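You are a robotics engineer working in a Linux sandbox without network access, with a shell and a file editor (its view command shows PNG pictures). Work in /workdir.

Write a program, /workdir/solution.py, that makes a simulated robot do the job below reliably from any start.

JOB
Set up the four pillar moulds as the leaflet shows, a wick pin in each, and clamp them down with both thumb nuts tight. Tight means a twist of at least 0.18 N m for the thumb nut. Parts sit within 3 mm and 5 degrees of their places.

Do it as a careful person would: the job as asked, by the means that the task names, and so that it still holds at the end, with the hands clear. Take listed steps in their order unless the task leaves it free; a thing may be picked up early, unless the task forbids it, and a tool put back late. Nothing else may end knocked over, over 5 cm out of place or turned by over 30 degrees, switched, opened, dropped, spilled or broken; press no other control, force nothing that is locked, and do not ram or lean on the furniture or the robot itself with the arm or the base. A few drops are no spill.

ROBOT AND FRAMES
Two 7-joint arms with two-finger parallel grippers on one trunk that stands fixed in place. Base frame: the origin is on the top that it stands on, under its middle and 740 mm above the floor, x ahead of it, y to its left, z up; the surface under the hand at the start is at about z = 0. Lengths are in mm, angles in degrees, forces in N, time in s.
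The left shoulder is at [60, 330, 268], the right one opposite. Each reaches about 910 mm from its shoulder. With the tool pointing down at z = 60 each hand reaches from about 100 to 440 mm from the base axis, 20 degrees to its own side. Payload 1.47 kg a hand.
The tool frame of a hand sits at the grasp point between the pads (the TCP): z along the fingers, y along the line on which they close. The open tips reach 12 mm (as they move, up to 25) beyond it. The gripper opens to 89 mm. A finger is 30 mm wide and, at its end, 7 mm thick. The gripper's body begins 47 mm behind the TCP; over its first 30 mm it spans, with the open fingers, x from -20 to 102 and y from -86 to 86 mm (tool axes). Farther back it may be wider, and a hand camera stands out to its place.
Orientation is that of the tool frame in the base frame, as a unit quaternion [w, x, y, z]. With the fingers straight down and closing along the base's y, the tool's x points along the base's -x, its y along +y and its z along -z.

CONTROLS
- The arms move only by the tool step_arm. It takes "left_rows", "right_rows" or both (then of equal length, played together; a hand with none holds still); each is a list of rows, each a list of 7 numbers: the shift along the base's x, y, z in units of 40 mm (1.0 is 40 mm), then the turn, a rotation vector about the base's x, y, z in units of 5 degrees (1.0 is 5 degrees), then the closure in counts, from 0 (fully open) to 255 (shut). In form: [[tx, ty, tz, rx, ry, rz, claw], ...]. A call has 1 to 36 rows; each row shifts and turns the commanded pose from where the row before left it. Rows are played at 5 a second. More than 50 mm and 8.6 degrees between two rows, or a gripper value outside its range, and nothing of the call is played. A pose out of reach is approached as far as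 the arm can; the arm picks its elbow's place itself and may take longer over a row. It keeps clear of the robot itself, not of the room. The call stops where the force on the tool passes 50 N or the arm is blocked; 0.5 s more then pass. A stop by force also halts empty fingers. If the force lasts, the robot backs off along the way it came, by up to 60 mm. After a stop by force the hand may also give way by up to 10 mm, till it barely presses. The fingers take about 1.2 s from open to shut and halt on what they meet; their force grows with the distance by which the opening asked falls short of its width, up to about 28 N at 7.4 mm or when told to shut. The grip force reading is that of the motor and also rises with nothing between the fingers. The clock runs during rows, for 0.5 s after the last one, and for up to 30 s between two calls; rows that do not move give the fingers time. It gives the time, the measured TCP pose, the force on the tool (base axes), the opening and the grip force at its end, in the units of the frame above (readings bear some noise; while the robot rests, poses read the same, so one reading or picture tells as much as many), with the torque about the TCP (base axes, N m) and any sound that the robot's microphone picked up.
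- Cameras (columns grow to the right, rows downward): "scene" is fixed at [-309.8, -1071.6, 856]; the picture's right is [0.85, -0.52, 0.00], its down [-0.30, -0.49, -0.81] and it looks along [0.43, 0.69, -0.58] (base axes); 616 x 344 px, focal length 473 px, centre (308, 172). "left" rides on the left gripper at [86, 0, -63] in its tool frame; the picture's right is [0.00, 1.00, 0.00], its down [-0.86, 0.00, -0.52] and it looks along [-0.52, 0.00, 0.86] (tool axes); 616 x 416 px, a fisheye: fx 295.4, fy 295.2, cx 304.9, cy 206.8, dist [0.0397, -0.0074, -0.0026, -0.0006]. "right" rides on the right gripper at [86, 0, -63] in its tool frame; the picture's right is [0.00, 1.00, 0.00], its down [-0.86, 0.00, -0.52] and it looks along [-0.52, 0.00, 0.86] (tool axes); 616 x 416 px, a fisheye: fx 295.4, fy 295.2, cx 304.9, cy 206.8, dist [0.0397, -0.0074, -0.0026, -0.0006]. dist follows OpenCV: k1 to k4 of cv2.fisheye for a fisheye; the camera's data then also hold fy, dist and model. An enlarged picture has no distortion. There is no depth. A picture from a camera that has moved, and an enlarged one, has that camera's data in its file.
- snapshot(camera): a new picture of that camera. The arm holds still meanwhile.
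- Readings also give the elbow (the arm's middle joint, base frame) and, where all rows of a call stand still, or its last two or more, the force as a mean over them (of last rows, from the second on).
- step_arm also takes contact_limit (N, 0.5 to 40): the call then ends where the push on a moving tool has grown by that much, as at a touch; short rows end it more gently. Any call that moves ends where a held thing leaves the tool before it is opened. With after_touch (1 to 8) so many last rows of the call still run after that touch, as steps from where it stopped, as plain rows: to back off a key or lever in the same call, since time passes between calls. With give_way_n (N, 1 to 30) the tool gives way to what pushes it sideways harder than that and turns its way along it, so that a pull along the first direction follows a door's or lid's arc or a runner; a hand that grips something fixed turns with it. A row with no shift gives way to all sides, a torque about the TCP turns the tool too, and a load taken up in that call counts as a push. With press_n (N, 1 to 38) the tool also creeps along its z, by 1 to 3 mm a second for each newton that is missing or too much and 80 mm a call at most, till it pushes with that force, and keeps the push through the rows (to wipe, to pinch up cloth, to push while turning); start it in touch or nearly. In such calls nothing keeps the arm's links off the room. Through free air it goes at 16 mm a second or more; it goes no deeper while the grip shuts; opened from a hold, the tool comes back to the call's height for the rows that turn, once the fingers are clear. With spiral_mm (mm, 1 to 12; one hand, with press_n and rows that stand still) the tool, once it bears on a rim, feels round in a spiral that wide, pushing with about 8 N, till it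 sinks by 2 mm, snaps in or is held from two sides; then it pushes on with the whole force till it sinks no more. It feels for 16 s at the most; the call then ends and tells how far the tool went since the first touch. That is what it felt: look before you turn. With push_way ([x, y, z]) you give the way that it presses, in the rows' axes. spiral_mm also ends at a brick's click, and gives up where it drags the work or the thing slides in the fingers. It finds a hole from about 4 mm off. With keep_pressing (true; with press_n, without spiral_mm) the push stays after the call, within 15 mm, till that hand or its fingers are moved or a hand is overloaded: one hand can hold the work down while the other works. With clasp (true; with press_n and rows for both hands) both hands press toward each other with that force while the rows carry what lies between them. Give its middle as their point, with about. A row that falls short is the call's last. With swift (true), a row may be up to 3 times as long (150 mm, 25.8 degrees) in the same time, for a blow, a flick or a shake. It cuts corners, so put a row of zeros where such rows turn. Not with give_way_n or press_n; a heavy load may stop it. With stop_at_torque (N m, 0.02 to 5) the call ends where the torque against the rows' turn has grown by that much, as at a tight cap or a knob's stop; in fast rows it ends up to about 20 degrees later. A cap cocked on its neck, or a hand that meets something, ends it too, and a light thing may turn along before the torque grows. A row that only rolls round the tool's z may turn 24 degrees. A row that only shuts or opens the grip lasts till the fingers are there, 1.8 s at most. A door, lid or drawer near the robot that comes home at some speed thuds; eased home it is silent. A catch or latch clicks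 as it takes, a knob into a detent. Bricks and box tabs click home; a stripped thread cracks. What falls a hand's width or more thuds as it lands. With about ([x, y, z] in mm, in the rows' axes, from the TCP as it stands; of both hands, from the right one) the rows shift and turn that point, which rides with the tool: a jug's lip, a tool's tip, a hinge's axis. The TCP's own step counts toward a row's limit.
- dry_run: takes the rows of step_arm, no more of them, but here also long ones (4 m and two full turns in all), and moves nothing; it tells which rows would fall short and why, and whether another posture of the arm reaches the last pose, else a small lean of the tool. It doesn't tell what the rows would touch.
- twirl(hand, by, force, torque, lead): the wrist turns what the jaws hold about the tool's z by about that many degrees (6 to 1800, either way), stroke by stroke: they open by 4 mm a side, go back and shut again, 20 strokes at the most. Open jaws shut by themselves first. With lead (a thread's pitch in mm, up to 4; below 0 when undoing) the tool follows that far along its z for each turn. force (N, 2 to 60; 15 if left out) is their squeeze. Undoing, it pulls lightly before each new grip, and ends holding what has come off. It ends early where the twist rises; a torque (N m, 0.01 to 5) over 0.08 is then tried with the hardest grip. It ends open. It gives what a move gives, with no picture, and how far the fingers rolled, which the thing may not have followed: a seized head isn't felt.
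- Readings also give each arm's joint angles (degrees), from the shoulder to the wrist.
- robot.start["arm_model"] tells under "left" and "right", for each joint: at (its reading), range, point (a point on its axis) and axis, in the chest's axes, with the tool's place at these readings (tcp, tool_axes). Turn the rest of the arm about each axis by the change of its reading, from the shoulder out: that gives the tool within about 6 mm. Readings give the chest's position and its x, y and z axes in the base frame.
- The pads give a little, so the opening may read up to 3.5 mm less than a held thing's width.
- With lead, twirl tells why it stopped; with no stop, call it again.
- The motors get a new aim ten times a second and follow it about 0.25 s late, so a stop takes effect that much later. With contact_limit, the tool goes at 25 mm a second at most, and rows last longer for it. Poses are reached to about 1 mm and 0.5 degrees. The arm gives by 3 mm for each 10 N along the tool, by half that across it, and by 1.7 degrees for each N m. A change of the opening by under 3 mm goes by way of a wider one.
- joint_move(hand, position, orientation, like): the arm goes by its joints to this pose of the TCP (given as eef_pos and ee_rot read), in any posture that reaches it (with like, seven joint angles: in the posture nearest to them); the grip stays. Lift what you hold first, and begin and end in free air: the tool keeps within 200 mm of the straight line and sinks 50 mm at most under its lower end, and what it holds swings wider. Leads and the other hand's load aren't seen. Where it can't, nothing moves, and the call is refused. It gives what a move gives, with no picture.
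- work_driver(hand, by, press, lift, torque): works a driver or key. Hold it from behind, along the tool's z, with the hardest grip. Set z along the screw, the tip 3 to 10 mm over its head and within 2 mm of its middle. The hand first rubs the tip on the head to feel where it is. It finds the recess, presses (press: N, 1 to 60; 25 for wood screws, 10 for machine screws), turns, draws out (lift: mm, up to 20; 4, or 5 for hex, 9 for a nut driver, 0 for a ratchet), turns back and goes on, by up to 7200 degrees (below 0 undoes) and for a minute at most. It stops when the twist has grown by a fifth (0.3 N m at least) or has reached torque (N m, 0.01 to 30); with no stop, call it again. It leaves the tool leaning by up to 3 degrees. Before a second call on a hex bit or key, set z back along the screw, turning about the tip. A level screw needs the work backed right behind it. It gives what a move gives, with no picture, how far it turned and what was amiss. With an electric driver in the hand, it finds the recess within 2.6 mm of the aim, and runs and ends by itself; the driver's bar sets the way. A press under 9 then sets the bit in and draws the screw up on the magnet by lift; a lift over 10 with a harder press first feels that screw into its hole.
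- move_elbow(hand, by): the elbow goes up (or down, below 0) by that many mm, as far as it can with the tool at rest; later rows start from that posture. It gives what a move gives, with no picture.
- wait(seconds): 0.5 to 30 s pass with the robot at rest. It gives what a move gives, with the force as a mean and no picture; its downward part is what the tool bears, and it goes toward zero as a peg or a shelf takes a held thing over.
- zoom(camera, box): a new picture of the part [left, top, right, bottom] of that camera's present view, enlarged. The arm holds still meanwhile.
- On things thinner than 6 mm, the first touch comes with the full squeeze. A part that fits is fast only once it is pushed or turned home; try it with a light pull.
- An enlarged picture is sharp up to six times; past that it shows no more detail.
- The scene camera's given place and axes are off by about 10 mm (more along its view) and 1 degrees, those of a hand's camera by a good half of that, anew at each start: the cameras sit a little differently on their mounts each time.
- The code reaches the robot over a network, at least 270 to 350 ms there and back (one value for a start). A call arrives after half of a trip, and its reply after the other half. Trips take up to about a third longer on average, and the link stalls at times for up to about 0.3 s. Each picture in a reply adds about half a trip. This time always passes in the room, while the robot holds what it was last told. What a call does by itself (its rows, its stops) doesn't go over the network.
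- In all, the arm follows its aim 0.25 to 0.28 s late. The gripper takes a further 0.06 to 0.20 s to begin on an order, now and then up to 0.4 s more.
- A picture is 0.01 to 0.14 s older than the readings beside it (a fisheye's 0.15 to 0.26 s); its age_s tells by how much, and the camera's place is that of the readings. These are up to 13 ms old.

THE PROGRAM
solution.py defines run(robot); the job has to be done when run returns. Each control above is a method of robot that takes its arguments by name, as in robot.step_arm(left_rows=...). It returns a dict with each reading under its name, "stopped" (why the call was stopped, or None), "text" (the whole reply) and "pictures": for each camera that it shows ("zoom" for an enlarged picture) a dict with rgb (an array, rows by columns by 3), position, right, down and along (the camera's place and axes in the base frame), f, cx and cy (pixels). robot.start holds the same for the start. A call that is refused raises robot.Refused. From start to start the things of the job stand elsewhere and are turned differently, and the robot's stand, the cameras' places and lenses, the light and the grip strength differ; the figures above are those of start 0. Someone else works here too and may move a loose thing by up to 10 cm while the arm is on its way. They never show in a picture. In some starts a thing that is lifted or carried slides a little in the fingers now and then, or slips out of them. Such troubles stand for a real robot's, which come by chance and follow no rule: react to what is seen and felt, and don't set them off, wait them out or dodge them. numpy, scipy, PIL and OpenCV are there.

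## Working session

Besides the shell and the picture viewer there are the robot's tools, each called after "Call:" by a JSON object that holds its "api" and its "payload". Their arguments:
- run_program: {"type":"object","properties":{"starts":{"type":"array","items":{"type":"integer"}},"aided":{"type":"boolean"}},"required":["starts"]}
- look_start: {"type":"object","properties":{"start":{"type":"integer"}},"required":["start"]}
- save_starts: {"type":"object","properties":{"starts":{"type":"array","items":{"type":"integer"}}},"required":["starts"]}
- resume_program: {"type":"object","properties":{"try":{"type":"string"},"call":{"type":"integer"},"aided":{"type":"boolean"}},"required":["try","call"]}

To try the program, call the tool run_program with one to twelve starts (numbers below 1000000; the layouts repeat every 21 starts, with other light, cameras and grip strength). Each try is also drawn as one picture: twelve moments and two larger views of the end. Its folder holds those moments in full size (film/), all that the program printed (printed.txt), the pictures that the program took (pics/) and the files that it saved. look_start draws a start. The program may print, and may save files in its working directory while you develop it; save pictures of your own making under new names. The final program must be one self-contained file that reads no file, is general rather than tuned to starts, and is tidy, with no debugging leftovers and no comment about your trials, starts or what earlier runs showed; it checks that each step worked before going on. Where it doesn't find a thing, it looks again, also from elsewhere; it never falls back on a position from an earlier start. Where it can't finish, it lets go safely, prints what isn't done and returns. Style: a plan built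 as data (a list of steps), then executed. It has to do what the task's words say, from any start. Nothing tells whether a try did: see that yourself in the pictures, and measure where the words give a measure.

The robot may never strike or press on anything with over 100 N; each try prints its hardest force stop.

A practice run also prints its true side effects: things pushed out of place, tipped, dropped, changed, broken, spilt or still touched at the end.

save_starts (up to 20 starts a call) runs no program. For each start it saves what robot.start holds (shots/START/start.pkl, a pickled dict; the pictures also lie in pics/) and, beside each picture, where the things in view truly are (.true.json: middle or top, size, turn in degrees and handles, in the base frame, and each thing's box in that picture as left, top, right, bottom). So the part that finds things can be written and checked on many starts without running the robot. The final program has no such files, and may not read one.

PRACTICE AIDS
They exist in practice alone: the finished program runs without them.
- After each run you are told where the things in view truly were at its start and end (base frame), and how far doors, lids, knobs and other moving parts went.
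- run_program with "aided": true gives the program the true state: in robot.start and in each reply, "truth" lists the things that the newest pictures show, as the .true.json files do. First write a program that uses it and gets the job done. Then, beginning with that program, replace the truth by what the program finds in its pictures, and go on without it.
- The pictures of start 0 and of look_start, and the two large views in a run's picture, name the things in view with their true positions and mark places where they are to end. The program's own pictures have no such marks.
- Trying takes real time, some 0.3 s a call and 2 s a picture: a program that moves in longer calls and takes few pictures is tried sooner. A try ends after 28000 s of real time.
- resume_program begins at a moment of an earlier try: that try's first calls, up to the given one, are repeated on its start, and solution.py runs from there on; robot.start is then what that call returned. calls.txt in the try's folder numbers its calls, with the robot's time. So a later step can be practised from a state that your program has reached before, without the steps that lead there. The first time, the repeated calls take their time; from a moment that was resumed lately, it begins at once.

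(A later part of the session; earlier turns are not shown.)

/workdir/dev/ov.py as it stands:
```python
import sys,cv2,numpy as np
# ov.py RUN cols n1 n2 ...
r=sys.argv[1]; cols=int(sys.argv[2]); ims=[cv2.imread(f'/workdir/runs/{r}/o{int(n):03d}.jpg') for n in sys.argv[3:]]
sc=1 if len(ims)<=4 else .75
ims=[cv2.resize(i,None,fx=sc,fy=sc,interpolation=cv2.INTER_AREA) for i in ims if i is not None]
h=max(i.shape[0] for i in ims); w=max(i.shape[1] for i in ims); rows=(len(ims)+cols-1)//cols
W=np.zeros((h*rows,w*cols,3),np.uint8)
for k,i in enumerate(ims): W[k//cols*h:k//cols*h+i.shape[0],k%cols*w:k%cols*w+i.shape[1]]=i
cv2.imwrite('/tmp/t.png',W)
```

Call:
{"api": "run_program", "payload": {"starts": [129,130,133,134,135,136,137,138,141,143,145,149]}}

```text
start 129: the program ran to its end; ended at 1651 s after 744 calls; force stops 0; side effects: none; picture: runs/030_start129/film.png
truly, at the start (base frame, mm): mould base plate middle [376.0, 73.0, 70.0], turned -89.0 degrees; red mould foot middle [207.0, 17.0, 10.0], turned -176.0 degrees; wick pin middle [421.0, -171.0, 50.0], turned -61.0 degrees; widest mould tube middle [151.0, 415.0, 45.0], turned -29.0 degrees; red centring cap middle [327.0, -222.0, 7.0], turned -97.0 degrees; yellow mould foot middle [230.0, 130.0, 10.0], turned -98.0 degrees; wick pin middle [393.0, -277.0, 50.0], turned -73.0 degrees; wide mould tube middle [279.0, 433.0, 45.0], turned 142.0 degrees; yellow centring cap middle [391.0, -380.0, 7.0], turned -137.0 degrees; wick pin middle [500.0, -151.0, 50.0], turned -59.0 degrees; slim mould tube middle [328.0, 327.0, 45.0], turned 17.0 degrees; green centring cap middle [595.0, -342.0, 7.0], turned -109.0 degrees; blue mould foot middle [402.0, 316.0, 10.0], turned 3.0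 degrees; wick pin middle [458.0, -308.0, 50.0], turned -72.0 degrees; slimmest mould tube middle [415.0, 384.0, 45.0], turned -7.0 degrees; blue centring cap middle [254.0, -75.0, 7.0], turned -87.0 degrees
truly, at the end (base frame, mm): mould base plate middle [375.0, 74.0, 70.0], turned -88.0 degrees; red mould foot middle [372.0, 174.0, 21.0], turned 166.0 degrees; widest mould tube middle [373.0, 174.0, 66.0], turned -127.0 degrees; red centring cap middle [373.0, 172.0, 109.0], turned -65.0 degrees; yellow mould foot middle [375.0, 100.0, 20.0], turned -116.0 degrees; wide mould tube middle [375.0, 100.0, 65.0], turned 84.0 degrees; yellow centring cap middle [375.0, 100.0, 109.0], turned -75.0 degrees; green mould foot middle [377.0, 33.0, 20.0], turned 124.0 degrees; slim mould tube middle [377.0, 33.0, 65.0], turned -26.0 degrees; green centring cap middle [377.0, 34.0, 109.0], turned -53.0 degrees; blue mould foot middle [379.0, -30.0, 20.0], turned -176.0 degrees; slimmest mould tube middle [380.0, -29.0, 65.0], turned -56.0 degrees; blue centring cap middle [380.0, -29.0, 109.0], turned -104.0 degrees; clamp bar middle [376.0, 74.0, 123.0], turned -88.0 degrees; thumb nut middle [371.0, 224.0, 139.0], turned 164.0 degrees; thumb nut middle [380.0, -76.0, 138.0], turned 65.0 degrees
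The moulds are set up and clamped.

start 130: the program ran to its end; ended at 1626 s after 692 calls; force stops 0; side effects: none; picture: runs/030_start130/film.png
truly, at the start (base frame, mm): mould base plate middle [319.0, 65.0, 70.0], turned -90.0 degrees; red mould foot middle [333.0, 334.0, 10.0], turned -95.0 degrees; wick pin middle [367.0, -161.0, 50.0], turned -96.0 degrees; red centring cap middle [404.0, -343.0, 7.0], turned 35.0 degrees; yellow mould foot middle [229.0, 308.0, 10.0], turned 151.0 degrees; wick pin middle [284.0, -216.0, 50.0], turned -55.0 degrees; wide mould tube middle [321.0, 431.0, 45.0], turned 136.0 degrees; yellow centring cap middle [320.0, -352.0, 7.0], turned 178.0 degrees; green mould foot middle [72.0, 230.0, 10.0], turned 140.0 degrees; wick pin middle [463.0, -115.0, 50.0], turned -83.0 degrees; slim mould tube middle [207.0, 28.0, 45.0], turned 73.0 degrees; green centring cap middle [427.0, -229.0, 7.0], turned 40.0 degrees; blue mould foot middle [408.0, 357.0, 10.0], turned -24.0 degrees; wick pin middle [334.0, -284.0, 50.0], turned -62.0 degrees; slimmest mould tube middle [264.0, -263.0, 45.0], turned 173.0 degrees; blue centring cap middle [142.0, -220.0, 7.0], turned -32.0 degrees
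truly, at the end (base frame, mm): mould base plate middle [318.0, 66.0, 70.0], turned -90.0 degrees; red mould foot middle [318.0, 167.0, 20.0], turned -72.0 degrees; widest mould tube middle [318.0, 167.0, 65.0], turned -122.0 degrees; red centring cap middle [318.0, 166.0, 109.0], turned 105.0 degrees; yellow mould foot middle [319.0, 92.0, 20.0], turned 102.0 degrees; wide mould tube middle [319.0, 92.0, 65.0], turned 76.0 degrees; yellow centring cap middle [320.0, 92.0, 109.0], turned -123.0 degrees; green mould foot middle [319.0, 25.0, 20.0], turned 161.0 degrees; slim mould tube middle [319.0, 25.0, 65.0], turned 94.0 degrees; green centring cap middle [319.0, 26.0, 109.0], turned 71.0 degrees; blue mould foot middle [319.0, -38.0, 20.0], turned -83.0 degrees; slimmest mould tube middle [319.0, -39.0, 65.0], turned -157.0 degrees; blue centring cap middle [319.0, -39.0, 109.0], turned 7.0 degrees; clamp bar middle [318.0, 65.0, 123.0], turned 90.0 degrees; thumb nut middle [318.0, 216.0, 138.0], turned 177.0 degrees; thumb nut middle [319.0, -84.0, 138.0], turned -170.0 degrees
set in the foot of the red mould: the red foot is not where it was
The moulds are set up and clamped.

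start 133: the program ran to its end; ended at 1903 s after 845 calls; force stops 0; side effects: none; picture: runs/030_start133/film.png
truly, at the start (base frame, mm): mould base plate middle [368.0, 119.0, 70.0], turned -88.0 degrees; red mould foot middle [202.0, 80.0, 10.0], turned -48.0 degrees; wick pin middle [420.0, -157.0, 50.0], turned -78.0 degrees; widest mould tube middle [507.0, 343.0, 45.0], turned 57.0 degrees; red centring cap middle [357.0, -309.0, 7.0], turned -47.0 degrees; yellow mould foot middle [235.0, 215.0, 10.0], turned 154.0 degrees; wick pin middle [462.0, -220.0, 50.0], turned -78.0 degrees; wide mould tube middle [237.0, 320.0, 45.0], turned -6.0 degrees; yellow centring cap middle [638.0, -212.0, 7.0], turned -45.0 degrees; green mould foot middle [630.0, 360.0, 10.0], turned 2.0 degrees; wick pin middle [470.0, -149.0, 50.0], turned -53.0 degrees; slim mould tube middle [384.0, 366.0, 45.0], turned -119.0 degrees; green centring cap middle [262.0, -192.0, 7.0], turned -101.0 degrees; blue mould foot middle [310.0, 459.0, 10.0], turned -98.0 degrees; wick pin middle [443.0, -260.0, 50.0], turned -88.0 degrees; slimmest mould tube middle [173.0, -35.0, 45.0], turned -114.0 degrees
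truly, at the end (base frame, mm): mould base plate middle [368.0, 119.0, 70.0], turned -88.0 degrees; widest mould tube middle [365.0, 218.0, 65.0], turned 39.0 degrees; red centring cap middle [365.0, 219.0, 109.0], turned -5.0 degrees; yellow mould foot middle [367.0, 145.0, 20.0], turned 138.0 degrees; wide mould tube middle [367.0, 145.0, 65.0], turned -64.0 degrees; yellow centring cap middle [366.0, 146.0, 109.0], turned 7.0 degrees; green mould foot middle [370.0, 77.0, 20.0], turned -47.0 degrees; slim mould tube middle [371.0, 77.0, 65.0], turned -167.0 degrees; green centring cap middle [371.0, 77.0, 109.0], turned -83.0 degrees; blue mould foot middle [372.0, 15.0, 20.0], turned -177.0 degrees; slimmest mould tube middle [371.0, 15.0, 65.0], turned -92.0 degrees; blue centring cap middle [371.0, 14.0, 109.0], turned 154.0 degrees; clamp bar middle [369.0, 119.0, 123.0], turned -88.0 degrees; thumb nut middle [362.0, 269.0, 139.0], turned 14.0 degrees; thumb nut middle [374.0, -31.0, 138.0], turned 67.0 degrees; grooved post middle [149.0, -544.0, 84.0], turned -90.0 degrees
set in the pin of the red mould: the left arm did not get through (stopped in row 20 (left hand): the held thing left the tool; the commanded pose is now the measured one)
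set in the pin of the red mould: the pin does not sit well in the fingers
screw on the nut at the red end: the nut is not where it was
screw on the nut at the blue end: the left arm did not get through (stopped in row 1 (left hand): the arm was blocked (forearm on something outside); the commanded pose is now the measured one)
The moulds are set up and clamped.

start 134: the program ran to its end; ended at 1862 s after 858 calls; force stops 0; side effects: none; picture: runs/030_start134/film.png
truly, at the start (base frame, mm): mould base plate middle [247.0, 138.0, 70.0], turned 180.0 degrees; red mould foot middle [412.0, -98.0, 10.0], turned -78.0 degrees; wick pin middle [372.0, -265.0, 50.0], turned -101.0 degrees; widest mould tube middle [445.0, 238.0, 45.0], turned -72.0 degrees; red centring cap middle [408.0, -391.0, 7.0], turned -106.0 degrees; yellow mould foot middle [324.0, 336.0, 10.0], turned -82.0 degrees; wick pin middle [430.0, -271.0, 50.0], turned -107.0 degrees; wide mould tube middle [438.0, 412.0, 45.0], turned 80.0 degrees; yellow centring cap middle [316.0, -104.0, 7.0], turned 93.0 degrees; green mould foot middle [513.0, 377.0, 10.0], turned 60.0 degrees; wick pin middle [506.0, -128.0, 50.0], turned -60.0 degrees; slim mould tube middle [300.0, 241.0, 45.0], turned -5.0 degrees; green centring cap middle [227.0, -248.0, 7.0], turned -30.0 degrees; blue mould foot middle [364.0, 230.0, 10.0], turned 16.0 degrees; wick pin middle [432.0, -225.0, 50.0], turned -109.0 degrees; slimmest mould tube middle [183.0, 246.0, 45.0], turned -3.0 degrees
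truly, at the end (base frame, mm): mould base plate middle [247.0, 141.0, 70.0], turned 179.0 degrees; red mould foot middle [348.0, 139.0, 20.0], turned -68.0 degrees; widest mould tube middle [348.0, 140.0, 65.0], turned -93.0 degrees; red centring cap middle [348.0, 140.0, 109.0], turned -52.0 degrees; yellow mould foot middle [273.0, 141.0, 20.0], turned -122.0 degrees; wide mould tube middle [273.0, 141.0, 65.0], turned 16.0 degrees; yellow centring cap middle [273.0, 141.0, 109.0], turned 122.0 degrees; green mould foot middle [206.0, 142.0, 20.0], turned 9.0 degrees; slim mould tube middle [207.0, 142.0, 65.0], turned -36.0 degrees; green centring cap middle [207.0, 143.0, 109.0], turned 0.0 degrees; blue mould foot middle [143.0, 142.0, 20.0], turned -13.0 degrees; slimmest mould tube middle [143.0, 141.0, 65.0], turned 16.0 degrees; blue centring cap middle [142.0, 141.0, 109.0], turned -171.0 degrees; clamp bar middle [247.0, 141.0, 123.0], turned 179.0 degrees; thumb nut middle [97.0, 144.0, 138.0], turned -67.0 degrees; grooved post middle [149.0, -644.0, 84.0], turned -90.0 degrees
set in the foot of the green mould: the green foot is not where it was
set in the pin of the blue mould: the left arm did not get through (stopped in row 7 (left hand): the held thing left the tool; the commanded pose is now the measured one)
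set in the cap of the green mould: the right arm did not get through (stopped in row 16 (right hand): the held thing left the tool; the commanded pose is now the measured one)
The moulds are set up and clamped.

start 135: the program ran to its end; ended at 1780 s after 803 calls; force stops 0; side effects: none; picture: runs/030_start135/film.png
truly, at the start (base frame, mm): mould base plate middle [325.0, 89.0, 70.0], turned -95.0 degrees; red mould foot middle [212.0, 136.0, 10.0], turned -93.0 degrees; wick pin middle [364.0, -147.0, 50.0], turned -89.0 degrees; widest mould tube middle [530.0, 342.0, 45.0], turned 157.0 degrees; red centring cap middle [101.0, -133.0, 7.0], turned -39.0 degrees; yellow mould foot middle [331.0, 351.0, 10.0], turned 108.0 degrees; wick pin middle [406.0, -171.0, 50.0], turned -88.0 degrees; wide mould tube middle [389.0, 435.0, 45.0], turned 78.0 degrees; yellow centring cap middle [210.0, 55.0, 7.0], turned 98.0 degrees; green mould foot middle [112.0, 512.0, 10.0], turned -95.0 degrees; wick pin middle [451.0, -112.0, 50.0], turned -73.0 degrees; slim mould tube middle [245.0, 431.0, 45.0], turned -103.0 degrees; green centring cap middle [100.0, -227.0, 7.0], turned -23.0 degrees; blue mould foot middle [148.0, 280.0, 10.0], turned -96.0 degrees; wick pin middle [530.0, -206.0, 50.0], turned -98.0 degrees; slimmest mould tube middle [364.0, 510.0, 45.0], turned -102.0 degrees
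truly, at the end (base frame, mm): mould base plate middle [325.0, 90.0, 70.0], turned -95.0 degrees; red mould foot middle [335.0, 189.0, 20.0], turned -107.0 degrees; widest mould tube middle [336.0, 189.0, 65.0], turned 121.0 degrees; red centring cap middle [336.0, 188.0, 109.0], turned -54.0 degrees; yellow mould foot middle [327.0, 116.0, 20.0], turned -5.0 degrees; wide mould tube middle [327.0, 117.0, 65.0], turned 12.0 degrees; yellow centring cap middle [327.0, 117.0, 109.0], turned 83.0 degrees; green mould foot middle [321.0, 49.0, 20.0], turned 120.0 degrees; slim mould tube middle [320.0, 48.0, 65.0], turned -179.0 degrees; green centring cap middle [320.0, 48.0, 109.0], turned -69.0 degrees; blue mould foot middle [316.0, -14.0, 20.0], turned 77.0 degrees; slimmest mould tube middle [316.0, -15.0, 65.0], turned 122.0 degrees; blue centring cap middle [316.0, -15.0, 109.0], turned -62.0 degrees; clamp bar middle [325.0, 89.0, 123.0], turned -96.0 degrees; thumb nut middle [339.0, 239.0, 139.0], turned 7.0 degrees; thumb nut middle [311.0, -60.0, 138.0], turned -143.0 degrees
set in the foot of the yellow mould: the yellow foot is not where it was
The moulds are set up and clamped.

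start 136: the program ran to its end; ended at 1637 s after 713 calls; force stops 0; side effects: none; picture: runs/030_start136/film.png
truly, at the start (base frame, mm): mould base plate middle [369.0, 15.0, 70.0], turned -90.0 degrees; red mould foot middle [144.0, 63.0, 10.0], turned 154.0 degrees; wick pin middle [406.0, -221.0, 50.0], turned -72.0 degrees; widest mould tube middle [257.0, 388.0, 45.0], turned 12.0 degrees; red centring cap middle [85.0, -170.0, 7.0], turned -45.0 degrees; yellow mould foot middle [157.0, 158.0, 10.0], turned -17.0 degrees; wick pin middle [344.0, -299.0, 50.0], turned -94.0 degrees; wide mould tube middle [508.0, 271.0, 45.0], turned -168.0 degrees; yellow centring cap middle [176.0, -370.0, 7.0], turned 130.0 degrees; green mould foot middle [494.0, 350.0, 10.0], turned -104.0 degrees; wick pin middle [468.0, -181.0, 50.0], turned -85.0 degrees; slim mould tube middle [423.0, 293.0, 45.0], turned -119.0 degrees; green centring cap middle [208.0, -271.0, 7.0], turned -152.0 degrees; blue mould foot middle [225.0, 257.0, 10.0], turned -157.0 degrees; wick pin middle [515.0, -281.0, 50.0], turned -68.0 degrees; slimmest mould tube middle [280.0, 105.0, 45.0], turned 23.0 degrees
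truly, at the end (base frame, mm): mould base plate middle [367.0, 15.0, 70.0], turned -90.0 degrees; red mould foot middle [368.0, 115.0, 20.0], turned 134.0 degrees; widest mould tube middle [368.0, 114.0, 65.0], turned -49.0 degrees; red centring cap middle [367.0, 114.0, 109.0], turned -73.0 degrees; yellow mould foot middle [368.0, 41.0, 20.0], turned -8.0 degrees; wide mould tube middle [368.0, 40.0, 65.0], turned 161.0 degrees; yellow centring cap middle [368.0, 40.0, 109.0], turned -149.0 degrees; green mould foot middle [367.0, -27.0, 20.0], turned -85.0 degrees; slim mould tube middle [367.0, -26.0, 65.0], turned -160.0 degrees; green centring cap middle [367.0, -27.0, 109.0], turned -101.0 degrees; blue mould foot middle [367.0, -89.0, 20.0], turned -106.0 degrees; slimmest mould tube middle [368.0, -89.0, 65.0], turned 16.0 degrees; blue centring cap middle [368.0, -90.0, 109.0], turned 114.0 degrees; clamp bar middle [368.0, 16.0, 123.0], turned -90.0 degrees; thumb nut middle [367.0, -135.0, 138.0], turned 174.0 degrees; thumb nut middle [368.0, 165.0, 139.0], turned -111.0 degrees
set in the pin of the red mould: the left arm did not get through (stopped in row 7 (left hand): the held thing left the tool; the commanded pose is now the measured one)
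The moulds are set up and clamped.

start 137: the program ran to its end; ended at 1603 s after 743 calls; force stops 0; side effects: none; picture: runs/030_start137/film.png
truly, at the start (base frame, mm): mould base plate middle [303.0, -13.0, 70.0], turned -89.0 degrees; red mould foot middle [172.0, 231.0, 10.0], turned 98.0 degrees; wick pin middle [326.0, -264.0, 50.0], turned -68.0 degrees; widest mould tube middle [401.0, 211.0, 45.0], turned -152.0 degrees; red centring cap middle [259.0, -281.0, 7.0], turned -83.0 degrees; yellow mould foot middle [105.0, 110.0, 10.0], turned 18.0 degrees; wick pin middle [410.0, -180.0, 50.0], turned -113.0 degrees; wide mould tube middle [321.0, 309.0, 45.0], turned 76.0 degrees; yellow centring cap middle [243.0, -388.0, 7.0], turned -141.0 degrees; green mould foot middle [262.0, 417.0, 10.0], turned -118.0 degrees; wick pin middle [386.0, -249.0, 50.0], turned -81.0 degrees; slim mould tube middle [154.0, 419.0, 45.0], turned -27.0 degrees; green centring cap middle [522.0, -369.0, 7.0], turned 68.0 degrees; blue mould foot middle [528.0, 275.0, 10.0], turned -167.0 degrees; wick pin middle [483.0, -285.0, 50.0], turned -81.0 degrees; slimmest mould tube middle [286.0, 212.0, 45.0], turned -169.0 degrees
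truly, at the end (base frame, mm): mould base plate middle [302.0, -11.0, 70.0], turned -89.0 degrees; red mould foot middle [299.0, 89.0, 20.0], turned 79.0 degrees; widest mould tube middle [299.0, 89.0, 65.0], turned -142.0 degrees; red centring cap middle [299.0, 89.0, 109.0], turned -13.0 degrees; yellow mould foot middle [301.0, 15.0, 20.0], turned 38.0 degrees; wide mould tube middle [301.0, 16.0, 65.0], turned 28.0 degrees; green mould foot middle [303.0, -54.0, 20.0], turned -118.0 degrees; slim mould tube middle [303.0, -54.0, 65.0], turned -121.0 degrees; green centring cap middle [302.0, -54.0, 109.0], turned 109.0 degrees; blue mould foot middle [303.0, -115.0, 20.0], turned 134.0 degrees; slimmest mould tube middle [303.0, -115.0, 65.0], turned 149.0 degrees; blue centring cap middle [303.0, -114.0, 109.0], turned 31.0 degrees; clamp bar middle [302.0, -11.0, 123.0], turned -89.0 degrees; thumb nut middle [299.0, 138.0, 138.0], turned 26.0 degrees; thumb nut middle [304.0, -161.0, 138.0], turned 153.0 degrees; grooved post middle [99.0, -644.0, 84.0], turned -90.0 degrees
The moulds are set up and clamped.

start 138: the program ran to its end; ended at 1727 s after 768 calls; force stops 0; side effects: none; picture: runs/030_start138/film.png
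truly, at the start (base frame, mm): mould base plate middle [399.0, 123.0, 70.0], turned -92.0 degrees; red mould foot middle [631.0, 345.0, 10.0], turned 93.0 degrees; wick pin middle [402.0, -78.0, 50.0], turned -88.0 degrees; widest mould tube middle [602.0, 468.0, 45.0], turned 164.0 degrees; red centring cap middle [192.0, -179.0, 7.0], turned 59.0 degrees; yellow mould foot middle [160.0, 423.0, 10.0], turned -171.0 degrees; wick pin middle [471.0, -99.0, 50.0], turned -115.0 degrees; wide mould tube middle [390.0, 462.0, 45.0], turned -161.0 degrees; yellow centring cap middle [234.0, -272.0, 7.0], turned 7.0 degrees; green mould foot middle [307.0, 347.0, 10.0], turned 111.0 degrees; wick pin middle [474.0, -182.0, 50.0], turned -82.0 degrees; slim mould tube middle [310.0, 443.0, 45.0], turned -81.0 degrees; green centring cap middle [564.0, -210.0, 7.0], turned 108.0 degrees; blue mould foot middle [85.0, 167.0, 10.0], turned -16.0 degrees; wick pin middle [442.0, -259.0, 50.0], turned -67.0 degrees; slimmest mould tube middle [256.0, 23.0, 45.0], turned -11.0 degrees
truly, at the end (base frame, mm): mould base plate middle [398.0, 123.0, 70.0], turned -93.0 degrees; red mould foot middle [403.0, 223.0, 20.0], turned -10.0 degrees; widest mould tube middle [404.0, 222.0, 65.0], turned 142.0 degrees; red centring cap middle [403.0, 223.0, 109.0], turned -34.0 degrees; yellow mould foot middle [400.0, 150.0, 20.0], turned 67.0 degrees; wide mould tube middle [400.0, 150.0, 65.0], turned 136.0 degrees; yellow centring cap middle [400.0, 150.0, 109.0], turned 43.0 degrees; green mould foot middle [397.0, 82.0, 20.0], turned 66.0 degrees; slim mould tube middle [397.0, 82.0, 65.0], turned 31.0 degrees; green centring cap middle [397.0, 83.0, 109.0], turned 146.0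 degrees; blue mould foot middle [394.0, 20.0, 20.0], turned -91.0 degrees; slimmest mould tube middle [394.0, 20.0, 65.0], turned -18.0 degrees; blue centring cap middle [395.0, 20.0, 109.0], turned 179.0 degrees; clamp bar middle [399.0, 123.0, 123.0], turned -93.0 degrees; thumb nut middle [405.0, 273.0, 138.0], turned -136.0 degrees; thumb nut middle [391.0, -27.0, 138.0], turned 94.0 degrees
set in the foot of the blue mould: the left arm did not get through (stopped in row 26 (left hand): the held thing left the tool; the commanded pose is now the measured one)
set in the tube of the green mould: the left arm did not get through (stopped in row 11 (left hand): the held thing left the tool; the commanded pose is now the measured one)
The moulds are set up and clamped.

start 141: the program ran to its end; ended at 1639 s after 766 calls; force stops 0; side effects: none; picture: runs/030_start141/film.png
truly, at the start (base frame, mm): mould base plate middle [388.0, 119.0, 70.0], turned -90.0 degrees; red mould foot middle [201.0, 513.0, 10.0], turned -80.0 degrees; wick pin middle [463.0, -77.0, 50.0], turned -115.0 degrees; widest mould tube middle [283.0, 411.0, 45.0], turned 99.0 degrees; red centring cap middle [274.0, -261.0, 7.0], turned 142.0 degrees; yellow mould foot middle [198.0, 274.0, 10.0], turned 139.0 degrees; wick pin middle [409.0, -112.0, 50.0], turned -65.0 degrees; wide mould tube middle [488.0, 435.0, 45.0], turned 73.0 degrees; yellow centring cap middle [313.0, -118.0, 7.0], turned 15.0 degrees; green mould foot middle [258.0, 4.0, 10.0], turned -154.0 degrees; wick pin middle [462.0, -171.0, 50.0], turned -99.0 degrees; slim mould tube middle [640.0, 345.0, 45.0], turned -90.0 degrees; green centring cap middle [368.0, -230.0, 7.0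], turned -137.0 degrees; blue mould foot middle [594.0, 458.0, 10.0], turned 16.0 degrees; wick pin middle [445.0, -244.0, 50.0], turned -81.0 degrees; slimmest mould tube middle [271.0, 176.0, 45.0], turned 51.0 degrees
truly, at the end (base frame, mm): mould base plate middle [387.0, 119.0, 70.0], turned -90.0 degrees; red mould foot middle [387.0, 220.0, 20.0], turned -148.0 degrees; widest mould tube middle [388.0, 219.0, 65.0], turned 67.0 degrees; red centring cap middle [388.0, 219.0, 109.0], turned 179.0 degrees; yellow mould foot middle [388.0, 145.0, 20.0], turned 94.0 degrees; wide mould tube middle [387.0, 145.0, 65.0], turned 32.0 degrees; yellow centring cap middle [388.0, 144.0, 109.0], turned 24.0 degrees; green mould foot middle [388.0, 77.0, 20.0], turned -125.0 degrees; slim mould tube middle [387.0, 77.0, 65.0], turned -61.0 degrees; green centring cap middle [388.0, 76.0, 109.0], turned -107.0 degrees; blue mould foot middle [387.0, 15.0, 20.0], turned -47.0 degrees; slimmest mould tube middle [388.0, 15.0, 65.0], turned 40.0 degrees; blue centring cap middle [388.0, 14.0, 109.0], turned -163.0 degrees; clamp bar middle [388.0, 120.0, 123.0], turned -90.0 degrees; thumb nut middle [387.0, -31.0, 138.0], turned 91.0 degrees; thumb nut middle [388.0, 269.0, 139.0], turned -96.0 degrees
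set in the foot of the red mould: the red foot is not where it was
set in the cap of the red mould: the right arm did not get through (stopped in row 12 (right hand): the held thing left the tool; the commanded pose is now the measured one)
The moulds are set up and clamped.

start 143: the program ran to its end; ended at 1746 s after 753 calls; force stops 0; side effects: none; picture: runs/030_start143/film.png
truly, at the start (base frame, mm): mould base plate middle [374.0, 147.0, 70.0], turned -92.0 degrees; red mould foot middle [365.0, 496.0, 10.0], turned -116.0 degrees; wick pin middle [404.0, -152.0, 50.0], turned -62.0 degrees; widest mould tube middle [477.0, 391.0, 45.0], turned 115.0 degrees; red centring cap middle [310.0, -143.0, 7.0], turned -21.0 degrees; yellow mould foot middle [177.0, 157.0, 10.0], turned -142.0 degrees; wick pin middle [431.0, -227.0, 50.0], turned -78.0 degrees; wide mould tube middle [519.0, 467.0, 45.0], turned 68.0 degrees; yellow centring cap middle [170.0, -66.0, 7.0], turned 147.0 degrees; green mould foot middle [598.0, 399.0, 10.0], turned -34.0 degrees; wick pin middle [444.0, -98.0, 50.0], turned -60.0 degrees; slim mould tube middle [375.0, 374.0, 45.0], turned 84.0 degrees; green centring cap middle [288.0, -323.0, 7.0], turned -140.0 degrees; blue mould foot middle [198.0, 290.0, 10.0], turned 77.0 degrees; wick pin middle [552.0, -197.0, 50.0], turned -64.0 degrees; slimmest mould tube middle [387.0, -90.0, 45.0], turned 97.0 degrees
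truly, at the end (base frame, mm): mould base plate middle [374.0, 148.0, 70.0], turned -92.0 degrees; red mould foot middle [377.0, 247.0, 20.0], turned -138.0 degrees; widest mould tube middle [378.0, 247.0, 65.0], turned 93.0 degrees; red centring cap middle [378.0, 246.0, 109.0], turned 28.0 degrees; yellow mould foot middle [374.0, 174.0, 20.0], turned -154.0 degrees; wide mould tube middle [374.0, 174.0, 65.0], turned 46.0 degrees; yellow centring cap middle [375.0, 175.0, 109.0], turned -165.0 degrees; green mould foot middle [372.0, 106.0, 20.0], turned -83.0 degrees; slim mould tube middle [372.0, 105.0, 65.0], turned 55.0 degrees; green centring cap middle [371.0, 106.0, 109.0], turned -84.0 degrees; slimmest mould tube middle [371.0, 43.0, 65.0], turned 115.0 degrees; blue centring cap middle [371.0, 43.0, 109.0], turned 73.0 degrees; clamp bar middle [374.0, 148.0, 123.0], turned -92.0 degrees; thumb nut middle [379.0, 297.0, 138.0], turned 101.0 degrees; thumb nut middle [369.0, -2.0, 138.0], turned 45.0 degrees; grooved post middle [149.0, -544.0, 84.0], turned -90.0 degrees
set in the tube of the green mould: the left arm did not get through (stopped in row 17 (left hand): the held thing left the tool; the commanded pose is now the measured one)
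The moulds are set up and clamped.

start 145: the program ran to its end; ended at 1611 s after 751 calls; force stops 0; side effects: none; picture: runs/030_start145/film.png
truly, at the start (base frame, mm): mould base plate middle [332.0, 47.0, 70.0], turned -102.0 degrees; red mould foot middle [384.0, 313.0, 10.0], turned 178.0 degrees; wick pin middle [413.0, -225.0, 50.0], turned -88.0 degrees; widest mould tube middle [594.0, 312.0, 45.0], turned 86.0 degrees; red centring cap middle [334.0, -302.0, 7.0], turned -43.0 degrees; yellow mould foot middle [488.0, 380.0, 10.0], turned -162.0 degrees; wick pin middle [345.0, -219.0, 50.0], turned -104.0 degrees; wide mould tube middle [255.0, 346.0, 45.0], turned 73.0 degrees; yellow centring cap middle [528.0, -340.0, 7.0], turned -20.0 degrees; green mould foot middle [165.0, 132.0, 10.0], turned -122.0 degrees; wick pin middle [495.0, -245.0, 50.0], turned -98.0 degrees; slim mould tube middle [480.0, 285.0, 45.0], turned -64.0 degrees; green centring cap middle [238.0, -261.0, 7.0], turned -99.0 degrees; blue mould foot middle [135.0, 246.0, 10.0], turned -19.0 degrees; wick pin middle [438.0, -346.0, 50.0], turned -90.0 degrees; slimmest mould tube middle [453.0, 218.0, 45.0], turned 35.0 degrees
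truly, at the end (base frame, mm): mould base plate middle [331.0, 47.0, 70.0], turned -102.0 degrees; red mould foot middle [352.0, 145.0, 20.0], turned 166.0 degrees; widest mould tube middle [352.0, 145.0, 65.0], turned 64.0 degrees; yellow mould foot middle [337.0, 72.0, 20.0], turned -146.0 degrees; wide mould tube middle [338.0, 72.0, 65.0], turned 30.0 degrees; yellow centring cap middle [338.0, 72.0, 109.0], turned 48.0 degrees; green mould foot middle [323.0, 7.0, 20.0], turned -114.0 degrees; slim mould tube middle [324.0, 7.0, 65.0], turned -105.0 degrees; green centring cap middle [323.0, 6.0, 109.0], turned -81.0 degrees; blue mould foot middle [310.0, -55.0, 20.0], turned 90.0 degrees; slimmest mould tube middle [309.0, -54.0, 65.0], turned 3.0 degrees; blue centring cap middle [309.0, -54.0, 109.0], turned 11.0 degrees; clamp bar middle [331.0, 48.0, 123.0], turned -102.0 degrees; thumb nut middle [301.0, -100.0, 138.0], turned 54.0 degrees; grooved post middle [149.0, -644.0, 84.0], turned -90.0 degrees; yellow glass pane middle [309.0, -649.0, 69.0], turned 0.0 degrees
The moulds are set up and clamped.

start 149: the program ran to its end; ended at 1898 s after 872 calls; force stops 0; side effects: none; picture: runs/030_start149/film.png
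truly, at the start (base frame, mm): mould base plate middle [252.0, 67.0, 70.0], turned -90.0 degrees; red mould foot middle [98.0, 460.0, 10.0], turned -56.0 degrees; wick pin middle [262.0, -205.0, 50.0], turned -74.0 degrees; widest mould tube middle [471.0, 347.0, 45.0], turned -61.0 degrees; red centring cap middle [132.0, 114.0, 7.0], turned 63.0 degrees; yellow mould foot middle [179.0, 356.0, 10.0], turned 6.0 degrees; wick pin middle [341.0, -198.0, 50.0], turned -112.0 degrees; wide mould tube middle [298.0, 311.0, 45.0], turned -158.0 degrees; yellow centring cap middle [131.0, -64.0, 7.0], turned 112.0 degrees; green mould foot middle [22.0, 225.0, 10.0], turned -32.0 degrees; wick pin middle [389.0, -131.0, 50.0], turned -102.0 degrees; slim mould tube middle [369.0, 401.0, 45.0], turned -58.0 degrees; green centring cap middle [218.0, -279.0, 7.0], turned -107.0 degrees; blue mould foot middle [438.0, 273.0, 10.0], turned 96.0 degrees; wick pin middle [341.0, -259.0, 50.0], turned -58.0 degrees; slimmest mould tube middle [161.0, 261.0, 45.0], turned 104.0 degrees
truly, at the end (base frame, mm): mould base plate middle [252.0, 68.0, 70.0], turned -89.0 degrees; red mould foot middle [251.0, 168.0, 20.0], turned 152.0 degrees; widest mould tube middle [250.0, 168.0, 65.0], turned -101.0 degrees; red centring cap middle [251.0, 168.0, 109.0], turned 92.0 degrees; yellow mould foot middle [252.0, 94.0, 20.0], turned -118.0 degrees; wide mould tube middle [251.0, 94.0, 65.0], turned 152.0 degrees; yellow centring cap middle [250.0, 94.0, 109.0], turned 134.0 degrees; green mould foot middle [253.0, 27.0, 20.0], turned 11.0 degrees; slim mould tube middle [254.0, 27.0, 65.0], turned -139.0 degrees; green centring cap middle [254.0, 26.0, 109.0], turned -47.0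 degrees; blue mould foot middle [253.0, -36.0, 20.0], turned 17.0 degrees; slimmest mould tube middle [253.0, -35.0, 65.0], turned 174.0 degrees; blue centring cap middle [254.0, -36.0, 109.0], turned 137.0 degrees; clamp bar middle [252.0, 68.0, 123.0], turned 90.0 degrees; thumb nut middle [250.0, 218.0, 139.0], turned -36.0 degrees; thumb nut middle [253.0, -82.0, 138.0], turned -92.0 degrees
set in the foot of the red mould: the left arm did not get through (stopped in row 7 (left hand): the held thing left the tool; the commanded pose is now the measured one)
set in the foot of the yellow mould: the yellow foot is not where it was
set in the cap of the blue mould: the right arm did not get through (stopped in row 11 (right hand): the held thing left the tool; the commanded pose is now the measured one)
The moulds are set up and clamped.
```

```bash
cd /workdir; rm -f runs/030*/pics/*; sed -n '/STEP screw on the nut at the red/,$p' runs/030_start133/log.txt | cut -c1-260 | awk '/^dry/{d++; if(d<=2)print; next}{d=0; print}' | head -90
```

```text
STEP screw on the nut at the red end call 648 t=1242
== nut left 16.56 0.0 -100.0 20.0 1262.2 [-27. -55. -49. 162. -29.  84.  36.] 
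see nut [-0.23  0.78  0.  ] 0.97 [119]
see nut [0.94 3.44 0.  ] 0.0 [120]
TROUBLE the nut is not where it was 
station left [121]
elbow 5.98 [ -63.1  -29.   -24.1  126.1    3.3   94.7 -133.3] None 
station left [122]
station left [123]
station left [124]
plate [368.32 117.53   0.  ] -87.83 0.77 0.77 288 0.47 
again ['nut'] 
likely nut [ 24.7  535.15   8.4 ] 0.0 1.0 1.0 
likely nut [465.06 168.49   8.4 ] 0.0 0.39 1.0 
likely nut [370.02 284.12  24.4 ] 0.0 0.34 1.0 
likely nut [343.27 -22.05  24.4 ] 0.0 0.45 0.73 
study nut [ 24.85 534.79   0.4 ] 0.01 1.6 0.88 1.0 [125]
study nut [ 24.85 534.79   0.4 ] 0.01 1.6 0.88 1.0 [126]
study nut [ 24.85 534.79   0.4 ] 0.01 1.6 0.88 1.0 [127]
STEP screw on the nut at the red end call 680 t=1313
== nut left 17.29 0.0 -110.0 0.0 1324.5 [-92. -53. -10. 173.  -9.  60. -23.] 
see nut [-0.26  1.01  0.  ] 0.94 [128]
see nut [0.16 0.29 0.  ] 0.89 [129]
grip 29.1 28.0 [ 0.14 -0.41 -1.  ] [0.3 0.5 0.2] 
hold [-0.01 -0.06 -0.61] [-0.   -0.04  0.  ] 0.91 0.91 [130]
seat [ 0.18 -0.07  0.  ] 1.0 45 [131]
ready [0.13 0.09 0.31] [ 0.03  0.07 -0.04] 
touch [ 0.73 -0.71  0.61] [ 1.  -0.1  0.3] 
twirl 450 450.0 None None [361.59 267.27 163.58] 43.9 1381.0 
gauge [-0.06  0.32 -1.83] 134.37 0.92 [132]
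gauge [-0.06  0.32 -1.83] 134.37 0.92 [133]
STEP run down the nut at the red end call 705 t=1384
twirl 900 900.0 None None [362.29 267.37 161.99] 42.3 1443.0 
gauge [-0.58 -0.35 -2.41] 131.96 0.9 [134]
gauge [-0.58 -0.35 -2.41] 131.96 0.9 [135]
twirl 490.1 490.0 None None [362.09 267.57 161.29] 42.3 1491.4 
gauge [ 0.08  0.17 -1.27] 130.69 0.83 [136]
gauge [ 0.08  0.17 -1.27] 130.69 0.83 [137]
STEP screw on the nut at the blue end call 721 t=1495
== nut left 50.05 15.0 -10.0 50.0 1515.7 [ 164.  -36. -100.  131.    8.   71. -123.] 
see nut [-0.28 -0.17  0.  ] 1.0 [138]
see nut [-0.08 -0.3   0.  ] 0.87 [139]
grip 29.2 28.3 [-0.51 -0.55 -0.66] [ 0.3 -0.4 -1. ] 
stopped stopped in row 1 (left hand): the arm was blocked (forearm on something outside); the commanded pose is now the measured one None 
TROUBLE the left arm did not get through (stopped in row 1 (left hand): the arm was blocked (forearm on something outside); the commanded pose is now the measured one) 
hold [ 0.14 -0.21 -0.33] [ 0.   -0.38  0.  ] 0.92 0.92 [140]
down [0.78 0.66 0.57] 0.48 [ 0.6 -0.1  0.8] 
elbow 7.04 [-21.1 -20.4 -38.6 107.3 -12.7  88.9  12.2] None 
STEP screw on the nut at the blue end call 755 t=1571
== nut right 4.56 0.0 30.0 0.0 1584.4 [  22.    9.   52.  126.   -9.   49. -131.] 
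see nut [-0.2  -0.84  0.  ] 1.0 [141]
see nut [0.57 0.36 0.  ] 0.91 [142]
grip 27.3 28.1 [-0.29  0.43 -1.13] [-1.3  0.5 -0.3] 
hold [ 0.01 -0.36 -4.59] [-0. -0.  0.] 0.09 0.73 [143]
seat [1.03 0.02 0.  ] 0.91 45 [144]
ready [ 0.93 -0.73  0.56] [ 0.15 -0.01  0.33] 
touch [-0.47  0.07  2.76] [-0.6  0.7  0.2] 
press -0.34 [-3.1 -1.3  2.1] 
twirl 450 450.0 None None [373.49 -32.06 159.22] 40.8 1635.9 
gauge [-0.75  0.14 -1.92] 134.28 0.83 [145]
gauge [-0.75  0.14 -1.92] 134.28 0.83 [146]
STEP run down the nut at the blue end call 785 t=1639
twirl 900 900.0 None None [373.7  -31.96 162.03] 43.1 1707.3 
gauge [-0.42 -0.02 -2.3 ] 131.98 0.75 [147]
gauge [-0.42 -0.02 -2.3 ] 131.98 0.75 [148]
twirl 495.8 496.0 None None [373.9  -32.25 160.03] 43.1 1746.8 
gauge [ 0.1   0.03 -1.59] 130.39 0.8 [149]
gauge [ 0.1   0.03 -1.59] 130.39 0.8 [150]
STEP tighten the nut at the blue end call 801 t=1750
twirl 720 453.0 the twist at the wrist rose to the torque asked for None [373.2  -32.14 158.43] 44.3 1794.4 
gauge [-0.26 -0.08 -1.27] 129.12 0.71 [151]
gauge [-0.26 -0.08 -1.27] 129.12 0.71 [152]
STEP tighten the nut at the red end call 809 t=1798
== nut left 3.07 0.0 -150.0 0.0 1814.1 [-34. -39.  42. 151.  28.  63.  17.] 
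gauge [ 0.01  0.17 -0.01] 130.68 0.91 [153]
gauge [ 0.01  0.17 -0.01] 130.68 0.91 [154]
twirl 720 153.0 the twist at the wrist rose to the torque asked for None [361.99 267.86 159.98] 41.2 1852.8 
gauge [-0.13 -0.15 -0.62] 130.07 0.9 [155]
gauge [-0.13 -0.15 -0.62] 130.07 0.9 [156]
STEP tighten the nut at the blue end call 825 t=1856
== nut left 2.56 0.0 -220.0 0.0 1862.4 [ 35.   5.  15. 120.  -2.  55.  11.] 
gauge [ 0.7  -0.34  0.24] 129.36 0.9 [157]
gauge [ 0.7  -0.34  0.24] 129.36 0.9 [158]
twirl 720 1.0 the twist at the wrist rose to the torque asked for None [374.   -31.74 160.38] 41.8 1884.3 
gauge [-0.28  0.03  0.05] 129.41 0.83 [159]
gauge [-0.28  0.03  0.05] 129.41 0.83 [160]
```

View /workdir/runs/030_start133/film.png

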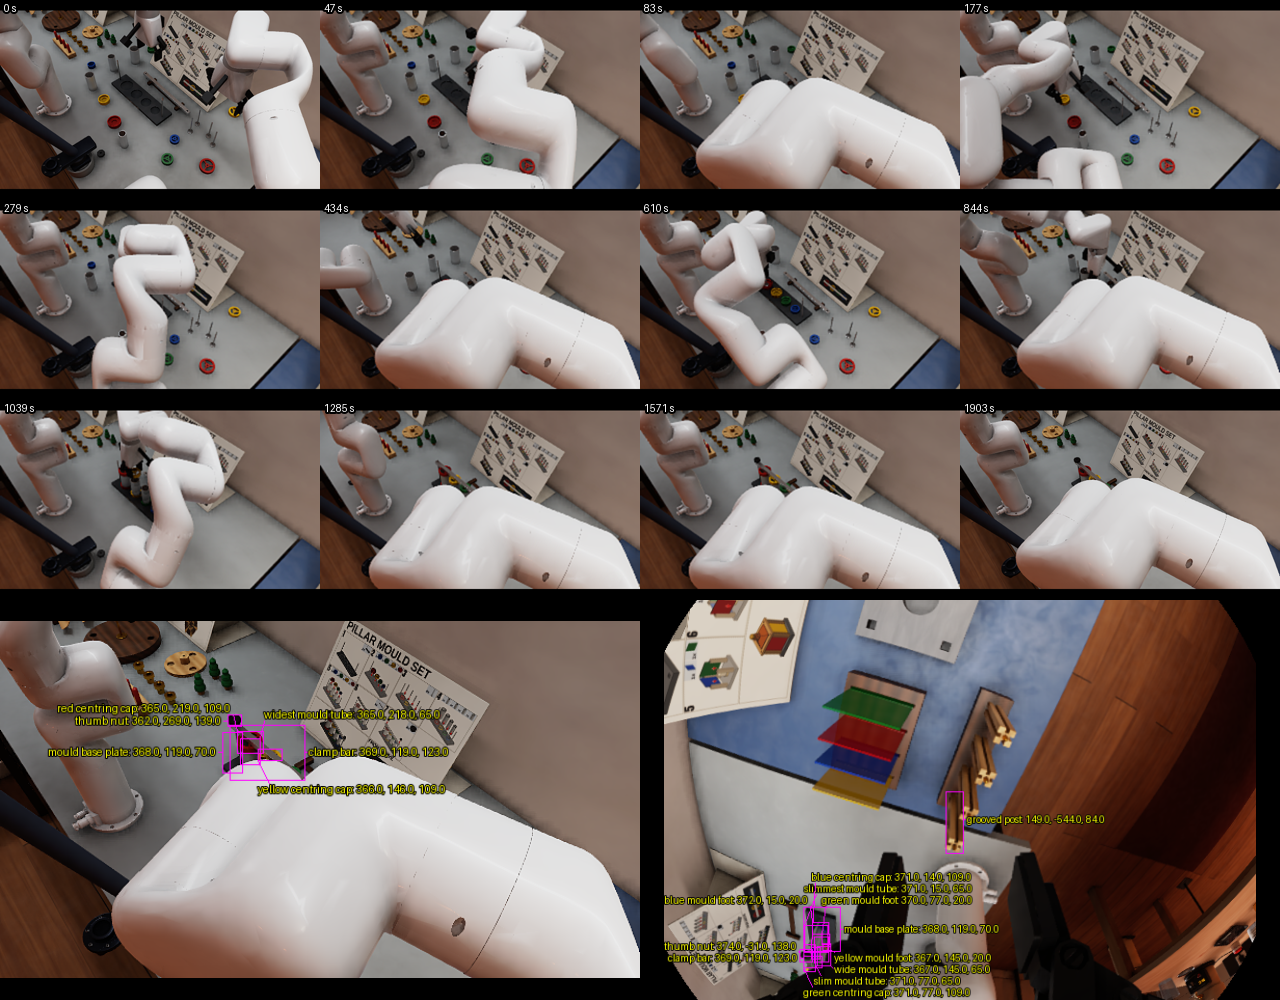

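```bash
cd /workdir; awk '$1>=720 && $1<=745' runs/030_start133/joints.txt | cut -c1-220; ls dev; python3 dev/ov.py 030_start133 3 138 139 140; grep "found" runs/030_start133/log.txt | tail -4; grep -h "^== nut" runs/029_start91/log.txt runs/028_start91/log.txt
```

```text
720 1495 step_arm left | 362 269 161 | 12 -28 -1 155 -0 52 42 | -29 351 551 | -1 -1 -0 | 
723 1515 step_arm left | 107 -16 178 | 160 -34 -94 129 10 75 -122 | 234 340 511 | -0 1 -0 | 
724 1516 step_arm left | 106 -14 146 | 164 -36 -100 131 8 71 -123 | 244 330 500 | -0 0 -0 | 
726 1518 step_arm left | 109 -16 48 | 175 -50 -114 131 -6 60 -120 | 304 304 440 | 1 0 -0 | 
728 1519 step_arm left | 106 -18 52 | 174 -49 -113 131 -6 59 -120 | 301 306 442 | -0 0 2 | 
729 1520 step_arm left | 106 -17 51 | 174 -50 -114 132 -6 59 -120 | 299 305 443 | -1 -1 0 | 
730 1521 step_arm left | 107 -16 51 | 174 -49 -114 132 -6 59 -120 | 300 306 444 | 0 0 -0 | 
731 1523 step_arm left | 106 -17 34 | 175 -53 -115 131 -10 58 -119 | 308 302 427 | 0 0 1 | 
732 1525 step_arm left | 93 -12 32 | 175 -53 -115 133 -10 56 -118 | 312 302 428 | -0 -1 -0 | 
733 1526 step_arm left | 91 -14 32 | 176 -53 -115 133 -10 56 -118 | 310 303 423 | -1 0 0 | 
734 1527 step_arm left | 91 -14 32 | 175 -53 -115 133 -10 56 -118 | 310 303 423 | 0 -0 -1 | 
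735 1529 step_arm left | 105 -16 33 | 175 -54 -115 131 -10 58 -119 | 314 304 424 | 0 1 -0 | 
736 1530 step_arm left | 104 -15 44 | 174 -53 -113 132 -10 59 -118 | 310 307 429 | 0 0 0 | 
738 1533 step_arm left | 107 -16 45 | 162 -87 -101 129 -44 74 -91 | 354 372 274 | 1 0 -0 | stopped in row 1 (left hand): the arm was blocked (forearm on somethin
739 1534 step_arm left | 106 -15 64 | 162 -86 -99 130 -42 75 -90 | 352 373 282 | -1 1 -0 | 
740 1536 step_arm left | 108 -15 252 | 162 -79 -74 123 -23 88 -80 | 345 370 338 | 0 0 0 | 
742 1546 step_arm left | 199 75 140 | 126 1 -39 139 -33 82 152 | 60 275 558 | -0 0 -1 | 
743 1548 step_arm left | 200 101 95 | 117 21 -47 129 -4 83 157 | 33 192 532 | -0 1 0 | 
745 1550 step_arm left | 200 100 60 | 116 28 -45 129 0 79 155 | 21 161 512 | -0 1 -1 | 
barfit.py
build.sh
cal.py
chk.py
dbg.py
ed.py
fall.py
fall0.py
final.py
fs.py
kin0.py
kin1.py
lg.sh
lib.py
mini.py
modes.py
ov.py
plate2.py
resume.py
surv.py
tile.py
truth.py
v0.py
ways.py
x1.py
x2.py
x3.py
x_drop.py
x_mix.py
x_nut.py
found pin [ 419.95 -158.08    0.  ] 0.0 0.83 
found pin [ 462.23 -222.51    0.  ] 0.0 0.83 
found nut [ 80.27 -12.14   0.  ] 0.0 0.98 
found nut [103.38 487.01   0.  ] 0.0 0.93 
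== nut left 16.51 0.0 -100.0 20.0 1248.9 [-62. -39. -16. 164.  -7.  75.  11.] 
== nut left 0.48 0.0 -190.0 0.0 1283.5 [ 16. -49.  42. 162.  35.  63.  19.] 
== nut left 53.32 20.0 -10.0 50.0 1475.2 [  84.   10.  -27.  127.   38.   86. -152.] 
== nut left 0.74 0.0 -100.0 0.0 1536.8 [ 41. -39.  17. 164.  13.  54. 126.] 
== nut left 0.04 0.0 -60.0 0.0 1803.0 [ -0. -30.  11. 153.   7.  57. 126.] 
== nut left 1.79 0.0 -130.0 0.0 1836.1 [ 43.   5.   7. 120.  -1.  55. 100.] 
== nut left 16.51 0.0 -100.0 20.0 316.1 [-63. -40. -14. 162.  -6.  77.  11.] 
== nut left 0.31 0.0 0.0 0.0 353.6 [  24.   -4.   44.  136.    4.   48. -114.] 
== nut left 53.33 20.0 -10.0 50.0 665.6 [  82.   10.  -24.  127.   38.   85. -151.] 
== nut left 0.8 0.0 -210.0 0.0 715.3 [-18. -30.  82. 133.  36.  57.  12.] 
```

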